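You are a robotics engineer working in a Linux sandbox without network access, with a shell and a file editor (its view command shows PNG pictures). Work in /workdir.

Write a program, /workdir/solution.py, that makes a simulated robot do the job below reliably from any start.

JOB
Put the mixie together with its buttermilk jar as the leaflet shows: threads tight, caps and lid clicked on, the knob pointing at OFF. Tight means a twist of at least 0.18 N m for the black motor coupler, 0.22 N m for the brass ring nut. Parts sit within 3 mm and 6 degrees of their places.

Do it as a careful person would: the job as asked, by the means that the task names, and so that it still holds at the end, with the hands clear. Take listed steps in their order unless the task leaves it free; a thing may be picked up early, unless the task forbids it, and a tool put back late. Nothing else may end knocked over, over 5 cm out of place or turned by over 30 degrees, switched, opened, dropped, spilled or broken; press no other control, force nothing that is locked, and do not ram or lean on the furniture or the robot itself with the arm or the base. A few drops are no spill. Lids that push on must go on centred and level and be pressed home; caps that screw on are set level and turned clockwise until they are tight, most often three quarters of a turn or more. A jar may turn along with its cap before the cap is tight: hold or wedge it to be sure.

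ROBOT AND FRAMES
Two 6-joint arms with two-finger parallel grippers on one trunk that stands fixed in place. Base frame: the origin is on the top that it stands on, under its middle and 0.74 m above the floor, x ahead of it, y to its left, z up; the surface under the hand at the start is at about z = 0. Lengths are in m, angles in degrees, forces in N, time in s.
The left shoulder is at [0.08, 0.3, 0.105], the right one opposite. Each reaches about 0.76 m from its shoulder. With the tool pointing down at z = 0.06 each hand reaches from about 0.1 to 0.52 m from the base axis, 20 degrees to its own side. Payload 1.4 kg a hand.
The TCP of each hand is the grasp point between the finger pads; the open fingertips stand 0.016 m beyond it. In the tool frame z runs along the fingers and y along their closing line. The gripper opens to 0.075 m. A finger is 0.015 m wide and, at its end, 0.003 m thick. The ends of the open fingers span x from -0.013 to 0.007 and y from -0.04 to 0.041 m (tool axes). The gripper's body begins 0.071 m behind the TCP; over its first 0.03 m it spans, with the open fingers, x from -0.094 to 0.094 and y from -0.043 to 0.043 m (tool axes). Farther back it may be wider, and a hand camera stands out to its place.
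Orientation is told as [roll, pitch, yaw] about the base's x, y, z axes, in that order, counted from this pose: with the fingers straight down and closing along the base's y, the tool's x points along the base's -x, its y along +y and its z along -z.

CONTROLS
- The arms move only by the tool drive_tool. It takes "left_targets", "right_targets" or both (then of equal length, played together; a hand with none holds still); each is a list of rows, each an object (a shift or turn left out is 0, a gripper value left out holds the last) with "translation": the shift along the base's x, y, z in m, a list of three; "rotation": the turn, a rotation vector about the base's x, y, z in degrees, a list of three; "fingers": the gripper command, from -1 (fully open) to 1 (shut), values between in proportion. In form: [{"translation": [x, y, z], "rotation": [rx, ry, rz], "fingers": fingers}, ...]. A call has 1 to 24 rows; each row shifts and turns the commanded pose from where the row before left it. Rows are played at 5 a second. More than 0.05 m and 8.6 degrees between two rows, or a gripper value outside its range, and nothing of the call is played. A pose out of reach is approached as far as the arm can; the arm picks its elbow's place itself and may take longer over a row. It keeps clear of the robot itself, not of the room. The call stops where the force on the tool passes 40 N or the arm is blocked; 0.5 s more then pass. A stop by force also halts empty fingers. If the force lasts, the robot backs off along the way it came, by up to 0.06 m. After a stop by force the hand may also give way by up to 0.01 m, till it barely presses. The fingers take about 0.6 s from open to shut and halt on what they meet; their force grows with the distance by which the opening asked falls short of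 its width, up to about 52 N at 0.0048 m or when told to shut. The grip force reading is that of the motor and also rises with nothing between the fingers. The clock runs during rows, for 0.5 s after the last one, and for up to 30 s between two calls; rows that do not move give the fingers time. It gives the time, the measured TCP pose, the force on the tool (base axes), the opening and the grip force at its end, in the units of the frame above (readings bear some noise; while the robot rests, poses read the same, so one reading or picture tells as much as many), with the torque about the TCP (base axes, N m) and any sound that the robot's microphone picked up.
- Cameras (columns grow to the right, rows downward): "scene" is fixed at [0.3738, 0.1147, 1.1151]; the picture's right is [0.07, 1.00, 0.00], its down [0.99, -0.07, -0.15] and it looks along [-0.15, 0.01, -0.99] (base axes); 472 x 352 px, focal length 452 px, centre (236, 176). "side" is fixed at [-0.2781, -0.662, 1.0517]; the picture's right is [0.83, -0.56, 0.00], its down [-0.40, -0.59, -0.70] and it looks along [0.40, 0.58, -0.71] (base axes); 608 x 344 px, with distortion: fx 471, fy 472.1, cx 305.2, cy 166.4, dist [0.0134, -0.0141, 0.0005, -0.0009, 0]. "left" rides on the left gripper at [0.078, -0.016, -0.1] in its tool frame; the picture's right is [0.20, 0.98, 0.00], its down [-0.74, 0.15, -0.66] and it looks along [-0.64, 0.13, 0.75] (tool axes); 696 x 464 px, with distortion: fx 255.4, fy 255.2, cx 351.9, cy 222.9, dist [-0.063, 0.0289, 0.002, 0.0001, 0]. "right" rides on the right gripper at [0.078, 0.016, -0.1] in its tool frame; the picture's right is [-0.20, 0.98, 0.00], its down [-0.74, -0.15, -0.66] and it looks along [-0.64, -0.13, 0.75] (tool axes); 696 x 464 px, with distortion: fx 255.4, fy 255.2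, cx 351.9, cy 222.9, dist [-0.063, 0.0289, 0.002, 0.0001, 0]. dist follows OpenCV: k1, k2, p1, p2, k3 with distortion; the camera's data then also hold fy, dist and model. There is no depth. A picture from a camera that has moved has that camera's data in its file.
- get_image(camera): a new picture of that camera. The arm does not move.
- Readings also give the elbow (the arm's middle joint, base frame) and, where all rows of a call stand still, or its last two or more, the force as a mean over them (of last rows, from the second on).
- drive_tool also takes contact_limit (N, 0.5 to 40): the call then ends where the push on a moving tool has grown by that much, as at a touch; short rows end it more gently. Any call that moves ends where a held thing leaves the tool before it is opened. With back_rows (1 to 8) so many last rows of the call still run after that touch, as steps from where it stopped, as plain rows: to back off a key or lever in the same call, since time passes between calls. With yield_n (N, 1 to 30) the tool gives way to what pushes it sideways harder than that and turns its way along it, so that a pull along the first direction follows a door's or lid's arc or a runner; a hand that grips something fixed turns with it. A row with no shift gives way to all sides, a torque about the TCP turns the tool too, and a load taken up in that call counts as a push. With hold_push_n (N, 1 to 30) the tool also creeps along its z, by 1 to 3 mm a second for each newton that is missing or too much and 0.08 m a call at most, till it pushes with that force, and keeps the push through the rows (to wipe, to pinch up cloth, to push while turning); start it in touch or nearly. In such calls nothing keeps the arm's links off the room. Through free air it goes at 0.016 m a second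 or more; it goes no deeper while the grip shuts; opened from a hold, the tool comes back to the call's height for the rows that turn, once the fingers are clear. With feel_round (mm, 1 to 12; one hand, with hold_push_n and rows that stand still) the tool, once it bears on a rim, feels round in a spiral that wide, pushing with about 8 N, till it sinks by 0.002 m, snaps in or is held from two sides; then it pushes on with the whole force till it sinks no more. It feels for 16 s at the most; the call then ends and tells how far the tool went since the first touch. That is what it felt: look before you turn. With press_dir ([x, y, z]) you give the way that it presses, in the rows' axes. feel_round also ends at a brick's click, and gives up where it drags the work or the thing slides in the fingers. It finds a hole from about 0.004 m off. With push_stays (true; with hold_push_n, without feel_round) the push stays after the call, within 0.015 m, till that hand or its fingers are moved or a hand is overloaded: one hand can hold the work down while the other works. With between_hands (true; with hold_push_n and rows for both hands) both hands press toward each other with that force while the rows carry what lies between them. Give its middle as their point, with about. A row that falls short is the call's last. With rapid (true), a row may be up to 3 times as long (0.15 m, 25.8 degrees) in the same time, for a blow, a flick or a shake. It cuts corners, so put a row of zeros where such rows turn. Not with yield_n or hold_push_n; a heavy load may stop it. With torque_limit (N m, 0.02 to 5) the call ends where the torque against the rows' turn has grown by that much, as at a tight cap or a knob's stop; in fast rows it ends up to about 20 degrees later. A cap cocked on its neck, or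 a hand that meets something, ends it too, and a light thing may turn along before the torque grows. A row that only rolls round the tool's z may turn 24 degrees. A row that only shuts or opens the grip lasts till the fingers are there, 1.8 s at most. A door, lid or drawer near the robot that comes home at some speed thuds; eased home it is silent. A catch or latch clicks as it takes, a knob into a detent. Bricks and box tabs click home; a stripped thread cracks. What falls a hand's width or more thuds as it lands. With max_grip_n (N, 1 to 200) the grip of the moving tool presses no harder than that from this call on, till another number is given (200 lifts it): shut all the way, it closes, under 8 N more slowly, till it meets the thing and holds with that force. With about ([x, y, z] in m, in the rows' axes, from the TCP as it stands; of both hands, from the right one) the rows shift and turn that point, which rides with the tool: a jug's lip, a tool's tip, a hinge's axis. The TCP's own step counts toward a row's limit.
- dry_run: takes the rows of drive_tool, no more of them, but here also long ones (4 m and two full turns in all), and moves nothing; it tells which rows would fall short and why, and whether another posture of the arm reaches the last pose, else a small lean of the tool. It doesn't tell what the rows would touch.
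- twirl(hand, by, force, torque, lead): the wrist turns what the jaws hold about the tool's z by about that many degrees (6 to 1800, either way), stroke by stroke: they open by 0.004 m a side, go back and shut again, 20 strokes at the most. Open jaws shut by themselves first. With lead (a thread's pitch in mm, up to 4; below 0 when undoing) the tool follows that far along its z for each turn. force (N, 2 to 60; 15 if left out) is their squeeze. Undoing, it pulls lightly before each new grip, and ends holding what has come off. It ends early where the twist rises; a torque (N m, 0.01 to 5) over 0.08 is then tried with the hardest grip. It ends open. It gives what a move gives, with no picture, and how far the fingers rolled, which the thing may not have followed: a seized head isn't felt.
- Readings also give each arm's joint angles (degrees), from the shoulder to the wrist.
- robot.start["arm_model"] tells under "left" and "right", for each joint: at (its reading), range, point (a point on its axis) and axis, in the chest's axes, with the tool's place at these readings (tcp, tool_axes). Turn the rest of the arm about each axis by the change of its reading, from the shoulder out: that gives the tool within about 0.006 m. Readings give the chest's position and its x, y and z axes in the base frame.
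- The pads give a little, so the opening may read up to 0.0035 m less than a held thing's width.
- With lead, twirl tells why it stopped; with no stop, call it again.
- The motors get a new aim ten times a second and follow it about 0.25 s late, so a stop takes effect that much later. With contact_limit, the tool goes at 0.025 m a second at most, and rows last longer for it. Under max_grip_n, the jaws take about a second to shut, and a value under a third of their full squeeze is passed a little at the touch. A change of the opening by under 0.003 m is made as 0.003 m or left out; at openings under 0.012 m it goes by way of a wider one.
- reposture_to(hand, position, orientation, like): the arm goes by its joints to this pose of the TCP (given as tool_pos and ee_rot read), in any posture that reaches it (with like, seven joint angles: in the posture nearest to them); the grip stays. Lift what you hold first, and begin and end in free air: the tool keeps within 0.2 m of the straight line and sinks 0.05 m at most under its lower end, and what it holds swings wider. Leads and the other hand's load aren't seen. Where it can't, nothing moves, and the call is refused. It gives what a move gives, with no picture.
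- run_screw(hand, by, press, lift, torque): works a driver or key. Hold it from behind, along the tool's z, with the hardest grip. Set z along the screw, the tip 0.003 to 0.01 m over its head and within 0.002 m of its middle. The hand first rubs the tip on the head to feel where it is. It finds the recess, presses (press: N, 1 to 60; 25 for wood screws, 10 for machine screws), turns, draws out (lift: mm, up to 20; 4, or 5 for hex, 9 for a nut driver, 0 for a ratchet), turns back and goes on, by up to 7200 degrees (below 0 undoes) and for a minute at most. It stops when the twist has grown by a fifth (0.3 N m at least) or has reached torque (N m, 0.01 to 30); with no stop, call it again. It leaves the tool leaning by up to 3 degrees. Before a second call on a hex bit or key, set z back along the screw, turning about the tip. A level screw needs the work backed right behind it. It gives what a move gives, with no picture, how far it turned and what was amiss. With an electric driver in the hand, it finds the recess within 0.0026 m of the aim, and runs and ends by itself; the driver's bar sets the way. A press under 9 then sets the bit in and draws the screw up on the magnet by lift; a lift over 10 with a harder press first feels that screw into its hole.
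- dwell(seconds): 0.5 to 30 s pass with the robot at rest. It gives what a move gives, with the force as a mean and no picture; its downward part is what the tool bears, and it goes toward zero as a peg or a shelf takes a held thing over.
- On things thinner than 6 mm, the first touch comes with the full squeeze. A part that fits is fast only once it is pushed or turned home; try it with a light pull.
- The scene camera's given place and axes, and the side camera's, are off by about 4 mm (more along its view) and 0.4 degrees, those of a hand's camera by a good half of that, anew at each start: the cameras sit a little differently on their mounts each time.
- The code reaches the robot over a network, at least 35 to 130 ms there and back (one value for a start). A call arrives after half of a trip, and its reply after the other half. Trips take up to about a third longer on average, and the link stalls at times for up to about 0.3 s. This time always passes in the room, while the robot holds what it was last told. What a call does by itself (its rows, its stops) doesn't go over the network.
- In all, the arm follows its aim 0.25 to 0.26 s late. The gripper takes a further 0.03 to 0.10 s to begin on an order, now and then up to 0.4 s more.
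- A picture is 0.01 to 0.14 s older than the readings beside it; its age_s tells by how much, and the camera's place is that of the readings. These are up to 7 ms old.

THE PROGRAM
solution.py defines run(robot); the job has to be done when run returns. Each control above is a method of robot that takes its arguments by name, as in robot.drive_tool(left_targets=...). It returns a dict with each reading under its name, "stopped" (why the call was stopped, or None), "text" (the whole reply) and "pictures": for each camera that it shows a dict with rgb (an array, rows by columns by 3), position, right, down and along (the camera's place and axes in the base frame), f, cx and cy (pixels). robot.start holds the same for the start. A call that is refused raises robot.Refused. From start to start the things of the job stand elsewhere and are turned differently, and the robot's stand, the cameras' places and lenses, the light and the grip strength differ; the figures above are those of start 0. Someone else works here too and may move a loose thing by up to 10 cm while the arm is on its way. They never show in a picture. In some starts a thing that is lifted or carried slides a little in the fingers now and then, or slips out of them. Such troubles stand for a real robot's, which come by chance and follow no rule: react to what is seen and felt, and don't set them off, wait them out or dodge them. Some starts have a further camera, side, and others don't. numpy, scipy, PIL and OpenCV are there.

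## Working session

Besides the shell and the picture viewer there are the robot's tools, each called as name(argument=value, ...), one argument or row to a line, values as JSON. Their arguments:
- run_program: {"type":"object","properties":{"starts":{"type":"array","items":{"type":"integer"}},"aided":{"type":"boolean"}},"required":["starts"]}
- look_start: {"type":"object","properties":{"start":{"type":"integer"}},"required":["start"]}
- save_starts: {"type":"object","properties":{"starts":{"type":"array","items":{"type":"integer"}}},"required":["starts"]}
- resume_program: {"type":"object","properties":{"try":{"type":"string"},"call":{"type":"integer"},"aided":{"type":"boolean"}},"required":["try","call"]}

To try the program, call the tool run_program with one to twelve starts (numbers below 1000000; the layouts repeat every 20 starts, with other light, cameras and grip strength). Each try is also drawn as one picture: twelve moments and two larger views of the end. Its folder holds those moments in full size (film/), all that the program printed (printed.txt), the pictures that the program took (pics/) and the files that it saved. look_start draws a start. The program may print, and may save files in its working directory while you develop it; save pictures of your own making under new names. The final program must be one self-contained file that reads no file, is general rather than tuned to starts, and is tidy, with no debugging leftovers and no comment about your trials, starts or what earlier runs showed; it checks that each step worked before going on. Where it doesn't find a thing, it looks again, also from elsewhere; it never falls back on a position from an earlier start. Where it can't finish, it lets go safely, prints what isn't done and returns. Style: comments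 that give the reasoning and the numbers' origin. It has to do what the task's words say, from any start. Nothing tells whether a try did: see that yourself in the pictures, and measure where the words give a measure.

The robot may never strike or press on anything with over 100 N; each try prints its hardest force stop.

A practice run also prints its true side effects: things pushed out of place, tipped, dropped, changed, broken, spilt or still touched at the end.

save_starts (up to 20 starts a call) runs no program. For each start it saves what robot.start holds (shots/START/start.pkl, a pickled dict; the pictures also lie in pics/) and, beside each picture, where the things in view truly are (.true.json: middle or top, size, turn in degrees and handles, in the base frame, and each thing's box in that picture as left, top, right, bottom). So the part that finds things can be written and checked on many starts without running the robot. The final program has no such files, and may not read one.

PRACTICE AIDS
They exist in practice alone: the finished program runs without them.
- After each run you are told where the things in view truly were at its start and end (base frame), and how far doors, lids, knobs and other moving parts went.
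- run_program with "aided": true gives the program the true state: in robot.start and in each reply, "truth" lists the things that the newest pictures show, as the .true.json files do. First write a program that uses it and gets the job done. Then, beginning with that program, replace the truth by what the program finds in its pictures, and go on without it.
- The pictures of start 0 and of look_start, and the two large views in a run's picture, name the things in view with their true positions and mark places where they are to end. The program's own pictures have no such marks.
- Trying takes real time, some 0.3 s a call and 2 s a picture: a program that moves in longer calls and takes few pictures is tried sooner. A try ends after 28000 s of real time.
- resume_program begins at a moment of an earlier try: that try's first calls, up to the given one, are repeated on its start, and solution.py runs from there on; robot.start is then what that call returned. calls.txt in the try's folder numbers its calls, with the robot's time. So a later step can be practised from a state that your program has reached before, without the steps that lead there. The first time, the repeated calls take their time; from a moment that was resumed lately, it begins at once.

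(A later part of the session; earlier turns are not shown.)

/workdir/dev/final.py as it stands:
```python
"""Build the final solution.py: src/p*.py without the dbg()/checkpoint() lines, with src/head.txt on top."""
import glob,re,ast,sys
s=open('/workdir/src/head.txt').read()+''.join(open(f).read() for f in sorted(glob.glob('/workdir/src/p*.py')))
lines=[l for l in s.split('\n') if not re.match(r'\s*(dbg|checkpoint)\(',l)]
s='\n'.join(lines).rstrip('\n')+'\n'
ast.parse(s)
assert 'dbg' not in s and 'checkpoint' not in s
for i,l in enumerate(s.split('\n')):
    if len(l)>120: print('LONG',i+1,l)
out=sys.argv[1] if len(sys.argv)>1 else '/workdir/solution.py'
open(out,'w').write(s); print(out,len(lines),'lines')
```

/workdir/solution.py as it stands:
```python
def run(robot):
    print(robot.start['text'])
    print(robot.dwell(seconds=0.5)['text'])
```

View /workdir/pics/o.png

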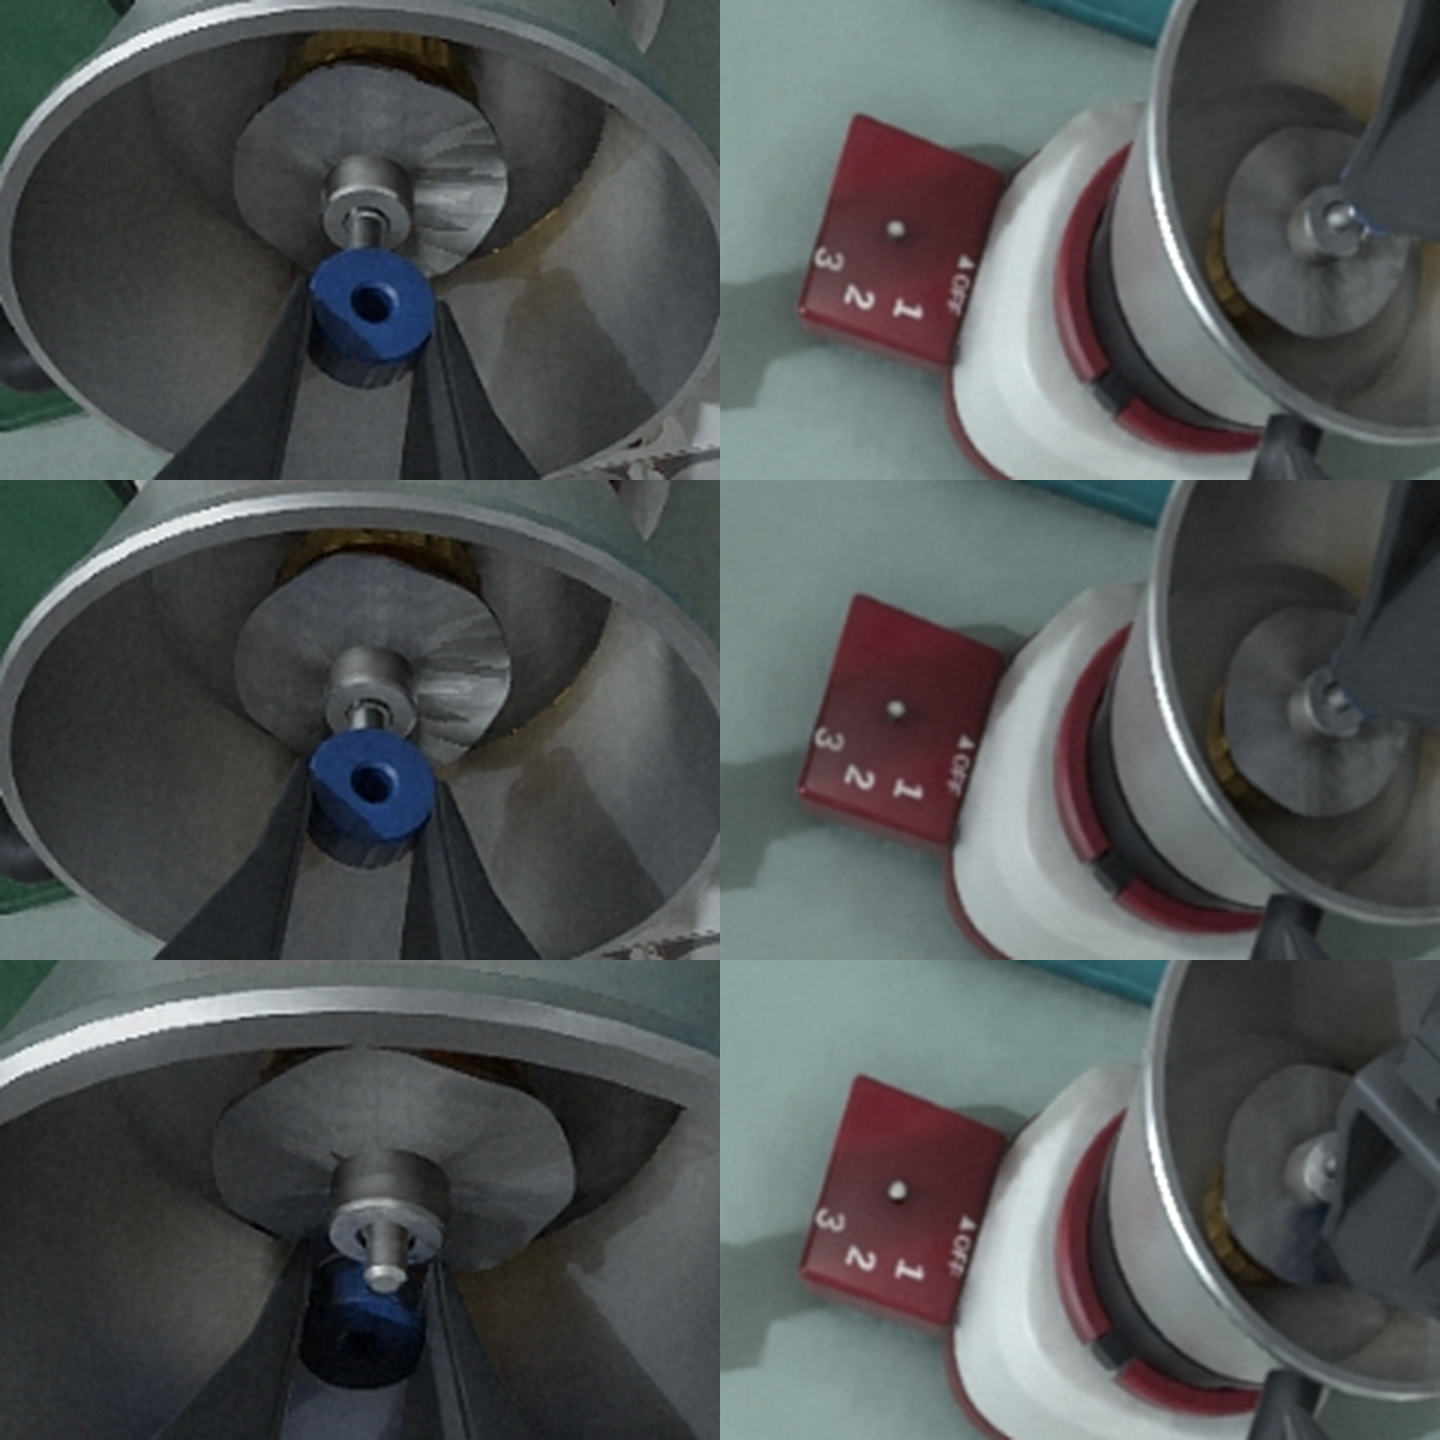

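```bash
cd /workdir && python3 dev/final.py; wc -l solution.py src/*; ls runs | tail -30
```

```text
/workdir/solution.py 1993 lines
  1992 solution.py
    10 src/head.txt
   241 src/p1_geom.py
   104 src/p2_parts.py
   242 src/p3_belief.py
   126 src/p3b_find.py
   218 src/p4_arm.py
   372 src/p5_bench.py
   249 src/p6_handling.py
   447 src/p7_job.py
  4001 total
039_start229
040_start229
041_start9
042_start0
042_start229
042_start236
042_start237
042_start238
042_start239
042_start240
042_start241
042_start242
042_start243
042_start245
042_start248
043_start229
044_start245
045_start249
045_start250
045_start251
045_start252
045_start253
045_start254
045_start255
045_start256
045_start257
045_start258
045_start265
045_start268
046_start265
```

```bash
cd /workdir && cat src/p5_bench.py
```

```text
# ---------------------------------------------------------------- moving and looking

ROOM = 25 * MM  # kept free round a travelling arm; it trails and sags by up to 10 mm
TRUNK = [(0, 0, 2.0, 0.025), (0, 0, 0.13, 0.038), (0, 0, 0.09, 0.052)]  # a pole on a foot, sized by dry runs
# Height and its leeway: the motor stands on the table, two parts sit on pegs, the others on a tray's floor.
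LEVELS = dict.fromkeys(SHAPES, (4 * MM, 3 * MM))
LEVELS.update(motor=(0, 0.3 * MM), seal=(9 * MM, 5 * MM), spacer=(9 * MM, 5 * MM))
# How well the outline of a part that is in its place agrees with a picture.
USUAL = dict.fromkeys(SHAPES, 0.8)
USUAL.update(jar=0.55, foot=0.62, motor=0.7, spindle=0.72, whipper=0.72, cap=0.72, lid=0.72)


def room_at(spot, posts):
    return (np.hypot(*(posts[:, :2] - spot[:2]).T) - posts[:, 3]).min()


class Missing(Failed):
    def __init__(self, name, why='is not where it was'):
        super().__init__(f'the {name} {why}')
        self.name = name


class Bench:
    """The robot and the things round it: safe moves, and looks that keep the belief right."""

    def __init__(self, robot):
        self.robot = robot
        self.belief = Belief()
        self.left, self.right = self.arms = [Arm(self.belief, robot.start, side) for side in ('left', 'right')]
        self.parts, self.pictures, self.agreement, self.clicks = {}, [], {}, 0
        self.trust = dict.fromkeys(SHAPES, 0.0)  # quality of the best sighting at the place believed; 1 is usual

    def other(self, arm):
        return self.right if arm is self.left else self.left

    def listen(self, reply):
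        """A catch snaps as it takes, and pops if it comes undone again."""
        heard = reply['text'].partition('heard:')[2].partition('\n')[0]
        self.clicks += heard.count('snap') + heard.count('click') - heard.count('pop')
        return reply

    @property
    def clicked(self):
        return self.clicks > 0

    # ---- looking

    def snap(self, arm):
        reply = self.listen(self.robot.get_image(camera=arm.side))
        return Picture(reply['pictures'][arm.side], arm.camera, arm.fingers)

    def solids(self):
        return list(self.parts.values()) + [body for arm in self.arms for body in [arm.hand] + arm.fingers]

    def look(self, arms, name, doubt=None):
        """Take pictures and correct the belief by the parts nearby.

        With `doubt`, the named part may have jumped by that much; that is believed only where it
        explains the pictures clearly better.
        """
        self.pictures = [self.snap(arm) for arm in arms]
        before = self.belief.snapshot()
        best = self.refit(name).get(name, 1) + 0.07, self.agreement, self.belief.snapshot()
        for scale in () if doubt is None else (1, 2.5):
            if scale == 1 or best[0] < 0.8 * USUAL[name]:
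                self.belief.restore(before)
                self.parts[name].loosen(scale * doubt)
                if self.refit(name).get(name, 0) > best[0]:
                    best = self.agreement[name], self.agreement, self.belief.snapshot()
                    dbg('JUMP', name, scale)
        self.agreement = best[1]
        self.belief.restore(best[2])

    def refit(self, first):
        near = [part for name, part in sorted(self.parts.items(), key=lambda item: item[0] != first)
                if min(np.linalg.norm(part.pose().p - p.camera.pose().p) for p in self.pictures) < 0.38]
        self.agreement = self.belief.fit(self.pictures, near, self.solids())
        return self.agreement

    def seek_turn(self, name):
        """Try a part at every turn in the last pictures; on a round one, only small marks show which is right."""
        part, marks = self.parts[name], copy.copy(self.parts[name])
        part.shapes, marks.shapes = part.shapes[:1], part.shapes[1:]
        tint, points = {**MARKS, 'jar': (DARK, HANDLE), 'foot': (DARK, MARKS['foot'][1])}[name]
        if name == 'jar':  # the nut also sets it level
            part.loosen(spread(0.5, [1, 1, 0]))
            self.refit(name)
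        up = part.local.R[:, 2]
        scores = dict.fromkeys(np.arange(-180, 180, 0.75), 0.0)  # about two pixels apart
        for angle, picture in itertools.product(scores, self.pictures):
            marks.local = part.local @ Pose(turn(Z, angle))
            like, seen = colour_at(picture, tint, marks.pose()(points * MM)[None], self.solids())
            for o in self.belief.outlines(picture, [marks], self.solids() + [marks]) if like.sum() > 1 else ():
                scores[angle] += (o.agreement() * like.sum() / seen.sum() - 0.15) * len(o.uv)
        chance = 10 if part.parent else 5  # edge points that may agree by accident; fewer on a plain tray
        angle = max(scores, key=lambda angle: scores[angle] - chance * np.sqrt(abs(angle) / 180))
        dbg('TURN', angle, round(scores[angle]))
        part.shapes, part.local = part.shapes + marks.shapes, part.local @ Pose(turn(Z, angle))
        self.belief.P[part.index, part.index][3:, 3:] += np.outer(up, up) * np.radians(0.7) ** 2
        self.refit(name)

    def loose(self):
        return [name for name, part in self.parts.items() if part.parent is None]

    def scan(self, picture, names, within=np.inf):
        """Seek these parts by their looks alone, no farther than `within` from their last places."""
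        camera = picture.camera
        solids = [solid for solid in self.solids() if solid.name not in names]
        found = []
        for name in names:
            level, leeway = LEVELS[name]
            for agreement, pose in sightings(picture, name, level, solids):
                J = camera.jacobian(pose.p)[2]
                off = (pose.p[2] - level) ** 2 / (leeway ** 2 + J @ self.belief.P @ J + (4 * MM) ** 2)
                if name not in self.parts or apart(pose.p, self.parts[name].pose().p) < within:
                    found.append((agreement / USUAL[name] - 0.03 * off, name, camera.pose().inv() @ pose))
        seen = []
        for quality, name, relative in sorted(found, key=lambda f: -f[0]):
            # A peg or a corner of the motor can look like a part: the better sighting keeps a name or a place.
            pose = camera.pose() @ relative
            rivals = [n for n in self.loose()
                      if n != name and room_at(pose.p, self.posts_of(n)) < 0.6 * size_of(name)[0]]
            if name in seen or quality < max([0.72] + [self.trust[n] for n in rivals]):
                continue
            dbg('sight', name, round(quality, 2), pose.p * 1e3, round(heading(pose.R[:, 0])), rivals)
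            if not self.recognise(name, camera, pose):
                if quality < self.trust[name]:
                    continue
                self.adopt(name, camera, relative)
            self.trust.update(dict.fromkeys(rivals, 0.0), **{name: max(quality, self.trust[name])})
            seen.append(name)
        return seen

    def recognise(self, name, camera, pose):
        """Take in a sighting if the arm's errors explain it; they don't if the part has been moved."""
        part = self.parts.get(name)
        if part is None or part.parent is not None:
            return False
        H = (part.jacobian(pose.p) - camera.jacobian(pose.p))[:3]
        sight = pose.p - camera.pose().p
        noise = (2 * MM) ** 2 * np.eye(3) + 0.04 ** 2 * np.outer(sight, sight)
        miss = pose.p - part.pose().p
        if miss @ np.linalg.solve(H @ self.belief.P @ H.T + noise, miss) > 20:
            return False
        self.belief.update(H, miss, noise)
        return True

    def adopt(self, name, camera, relative):
        """Start afresh with a part that stands upright where this camera sees it."""
        dbg('adopt', name)
        if name not in self.parts:
            self.parts[name] = Body(self.belief, name, SHAPES[name], None, Pose(), spread(0, 0))
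        part, sight = self.parts[name], np.r_[relative.p, 0, 0, 0]
        part.reset(camera, relative, spread(1.5, 5))
        self.belief.P[part.index, part.index] += 0.05 ** 2 * np.outer(sight, sight)
        part.attach(None)
        level, leeway = LEVELS[name]
        upright = Pose(swing(part.local.R[:, 2], Z) @ part.local.R, [*part.local.p[:2], level])
        part.expect(upright, spread([999, 999, leeway / MM], [0.3, 0.3, 999]))

    # ---- free room

    def posts_of(self, name):
        """Upright cylinders (x, y, top, radius) that cover a part."""
        posts = np.array(POSTS[name]) * MM
        return np.c_[self.parts[name].pose()(posts[:, :3]), posts[:, 3]]

    def posts(self, ignore=()):
        """The same for the robot's trunk and shoulders and all that stands on the table."""
        own = TRUNK + [(*arm.points[0][:2], 0.14, 0.055) for arm in self.arms]
        return np.vstack(own + [self.posts_of(name) for name, part in self.parts.items()
                                if name not in ignore and part.parent not in self.arms])

    def clearance(self, arm, q, posts, others=None, table=True, **shape):
        """Free room round the arm for a batch of joint readings; `others` lists postures of the other arm."""
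        c, r = arm.balls(q, **shape)
        side = np.hypot(c[..., :1] - posts[:, 0], c[..., 1:2] - posts[:, 1]) - posts[:, 3]
        over = c[..., 2:] - posts[:, 2]
        free = (np.hypot(np.maximum(side, 0), np.maximum(over, 0)) + np.minimum(np.maximum(side, over), 0)).min(-1)
        # The leaflet leans on the wall beyond the trays.
        free = np.minimum(free, 0.87 * (0.555 - c[..., 0]) + 0.49 * np.minimum(c[..., 2], 0.25))
        if table:
            free = np.minimum(free, c[..., 2])
        for posture in [self.other(arm).q] if others is None else others:
            oc, orad = self.other(arm).balls(posture)
            between = np.sqrt(np.maximum((c * c).sum(-1)[..., None] + (oc * oc).sum(-1) - 2 * c @ oc.T, 0)) - orad
            free = np.minimum(free, between.min(-1))
        return (free - r).min(-1)

    def minimise(self, cost, start, sd, count, rounds):
        """Random search that narrows down round its best tries."""
        best = np.array([start])
        for k in range(rounds):
            tries = best[self.belief.random.integers(len(best), size=count)]
            if k < 2:
                tries = tries + self.belief.random.normal(size=tries.shape) * sd / (1 + k)
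            else:
                a, b = (best[self.belief.random.integers(len(best), size=count)] for _ in range(2))
                tries = tries + 0.6 * (a - b) + self.belief.random.normal(size=tries.shape) * sd * 0.7 ** (k + 2)
            tries = np.concatenate([best, tries])
            best = tries[np.argsort(cost(tries))[:count // 8]]
        return best[0]

    def route(self, arm, goal, gap):
        """Joint readings along a way to `goal` that keeps clear of everything with the fingers `gap` apart."""
        posts = self.posts()
        ends = np.array([arm.q, goal])
        f = np.linspace(0, 1, 25)[:, None]
        blend = np.hstack([(1 - f) ** 3, 3 * f * (1 - f) ** 2, 3 * f * f * (1 - f), f ** 3])
        at_ends = self.clearance(arm, ends, posts, gap=gap) - 2 * MM
        tips = [arm.nominal(q).p for q in ends]

        def paths(vias):
            q = blend[:, [0, 3]] @ ends + blend[:, 1:3] @ vias
            return np.clip(q, np.minimum(arm.limits[:, 0], arm.q), np.maximum(arm.limits[:, 1], arm.q))

        def lack(q):
            R, t = arm.links(q)[-1]
            tcp = R @ arm.tool0.p + t
            wanted = np.minimum(*(c + 0.3 * np.linalg.norm(tcp - p, axis=-1) for c, p in zip(at_ends, tips)))
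            return np.maximum(np.minimum(wanted, ROOM) - self.clearance(arm, q, posts, gap=gap), 0)

        def cost(vias):
            q = paths(vias)
            return np.linalg.norm(np.diff(q, axis=1), axis=-1).sum(1) + 60 * lack(q).sum(1)

        vias = np.linspace(*ends, 4)[1:3]
        for width in (1, 1.6, 2.5):
            if lack(paths(vias)).max() > (0 if width == 1 else 4 * MM):
                vias = self.minimise(cost, vias, width * np.radians([10, 20, 20, 25, 8, 8]), 48, 7)
        if lack(paths(vias)).max() > 15 * MM:
            raise Failed(f'no clear way for the {arm.side} arm')
        return paths(vias)

    # ---- moving

    def play(self, arm, rows, **options):
        reply = self.listen(self.robot.drive_tool(**{arm.side + '_targets': rows}, **options))
        for each in self.arms:
            each.take(reply)
        return reply

    def drive(self, arm, readings, gap=None, still=2, step=30 * MM, **options):
        """Command the tool through these poses, given as they would be read.

        Two still rows at the end let the soft joints settle to about 1 mm.
        """
        rows = []
        for pose in readings:
            d = pose.minus(arm.command)
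            n = int(max(np.linalg.norm(d[:3]) / step, np.linalg.norm(d[3:]) / np.radians(8.4))) + 1
            rows += [{'translation': (d[:3] / n).tolist(), 'rotation': np.degrees(d[3:] / n).tolist()}] * n
            arm.command = pose
        rows += [{'translation': [0, 0, 0]}] * still
        if gap is not None:
            rows[0] = dict(rows[0], fingers=float(np.clip(1 - 2 * gap / FULL_GAP, -1, 1)))
            arm.shut = gap == 0
        for first in range(0, len(rows), 24):
            reply = self.play(arm, rows[first:first + 24], **options)
            fell_short = 'out of reach' in reply['text']  # also said where the arm would meet the robot itself
            if reply['stopped'] or fell_short:
                arm.command = arm.read
            if arm.held and arm.gap < max(0.4 * arm.held_gap, arm.held_gap - 8 * MM):
                self.lose(arm)
            if fell_short:
                raise Failed(f'the {arm.side} arm fell short of a pose')
            if reply['stopped']:
                if 'torque_limit' not in options:
                    raise Failed(f'the {arm.side} arm was stopped: {reply["stopped"]}')
                break
        return reply

    def lose(self, arm):
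        part, arm.held = arm.held, None
        part.reset(None, Pose(None, part.pose().p * [1, 1, 0]), spread(0, 0))
        raise Missing(part.name, 'slipped out of the fingers')

    def slide(self, arm, targets, **options):
        """Straight moves through true tool poses."""
        return self.drive(arm, [arm.aim(target) for target in targets], **options)

    def hoist(self, arm, pose, rises, **options):
        """Move straight up or down through these heights over `pose`."""
        return self.slide(arm, [arm.model(arm.lean_to(pose.shifted(r * Z)))[0] for r in rises], **options)

    def headroom(self, arm, pose, least, **shape):
        """How far over `pose` the hand and its load are clear of the things round them."""
        rises, free = least + 0.01 * np.arange(10), np.full(10, -np.inf)
        with suppress(Failed):  # the arm's reach may end before that
            for k, rise in enumerate(rises):
                free[k] = self.clearance(arm, arm.lean_to(pose.shifted(rise * Z)), self.posts(), [], **shape)
                if free[k] > 0.8 * ROOM:
                    break
        return rises[np.argmax(free > min(free.max() - 4 * MM, 0.8 * ROOM))]

    def rise(self, arm, least):
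        start, way = arm.pose(), []
        with suppress(Failed):  # as far as the arm reaches
            for height in ladder(0, self.headroom(arm, start, least)):
                way.append(arm.model(arm.lean_to(start.shifted(height * Z)))[0])
        self.slide(arm, way)
        if way and arm.tip()[2] < way[-1](TIP)[2] - 16 * MM:
            self.slide(arm, [arm.pose()])
            raise Failed(f'the {arm.side} hand is caught')

    def park(self, arm):
        self.travel(arm, arm.lean_to(hand_at(np.array([0.25, arm.sign * 0.52, 0.2]), arm.sign * 50, 20)))

    def make_way(self, arm, q):
        """Park the other arm if it stands near the way to these joint readings, or to a place above them."""
        up = np.linalg.pinv(arm.twists(q)[:3]) @ Z
        ways = [np.linspace(arm.q, q + rise * up, 6)[2:] for rise in (0, 0.08)]
        if self.clearance(arm, np.vstack(ways), self.posts()[:1], table=False).min() < 1.4 * ROOM:
            self.park(self.other(arm))

    def travel(self, arm, q, gap=None):
        """Go to these joint readings, round whatever is in the way."""
        arm.trim = np.zeros(6)
        for _ in range(3):
            poses = [arm.read]
            way = [arm.nominal(k) for k in self.route(arm, q, gap)]
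            for pose, following in zip(way[1:], way[2:]):
                d = following.minus(poses[-1])
                if np.linalg.norm(d[:3]) > 30 * MM or np.linalg.norm(d[3:]) > np.radians(8.4):
                    poses.append(pose)
            self.drive(arm, poses[1:] + way[-1:], gap)
            miss = arm.read.minus(arm.command)
            if np.linalg.norm(miss[:3]) < 12 * MM and np.linalg.norm(miss[3:]) < np.radians(4):
                # Friction and load account for up to 4 mm; more means that the command is not where it was reckoned.
                arm.rest(max(0 if arm.held else 0.2, 1 - 4 * MM / max(np.linalg.norm(miss[:3]), MM)))
                dbg('rest', miss[:3] * 1e3)
                return
            arm.command = arm.read
        raise Failed(f'the {arm.side} arm does not get to where it is sent')

    def settle(self, arm, target, within, point=TIP, approach=None, hop=8 * MM):
        """In free air, work a point of the tool onto its place.

        Each try comes down from above, so that the joints' friction acts as it will on the way further down.
        """
        descent = [target.shifted(share * hop * Z) for share in (1, 0.62, 0.31, 0)]
        for way in [approach or descent] + [descent] * 4:
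            self.slide(arm, way, step=15 * MM)
            shift = target(point) - arm.pose()(point)
            twist = target.minus(arm.pose())[3:]
            dbg('settle', shift * 1e3, np.degrees(twist))
            if np.linalg.norm(shift + arm.trim[:3]) > 14 * MM:
                raise Failed(f'something is in the {arm.side} hand\'s way')
            good = np.linalg.norm(shift * [1, 1, 0.6]) < within and np.linalg.norm(twist) < np.radians(1)
            arm.trim += (0.3 if good else 0.85) * np.r_[shift - np.cross(twist, target.R @ point), twist]
            if good:
                break

    def viewpoint(self, arm, target, eye, others=None):
        """Joint readings that put the camera near `eye` with `target` in view beside the open fingers."""
        posts = self.posts()
        camera = arm.tool0 @ arm.mount

        def cost(q):
            R, t = arm.links(q)[-1]
            p = R @ camera.p + t
            seen = unit(np.einsum('ki,kij->kj', target - p, R @ camera.R))
            across, down = np.arctan2(seen[:, :2], seen[:, 2:]).T
            view = ((p - eye) ** 2).sum(1) / 0.025 ** 2 + (across / 0.4) ** 4 + ((down + 0.46) / 0.06) ** 2
            # A good view is worth a few millimetres of room, but no more.
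            lack = np.maximum(ROOM + 8 * MM - self.clearance(arm, q, posts, others, gap=FULL_GAP), 0) / MM
            return (view + lack + 5 * np.maximum(lack - 8, 0) + 300 * np.maximum(arm.beyond(q) + 0.03, 0)
                    + 0.3 * ((q - arm.q) ** 2).sum(1))

        return self.minimise(cost, arm.q, np.radians([30, 30, 30, 40, 30, 60]), 320, 22)
```

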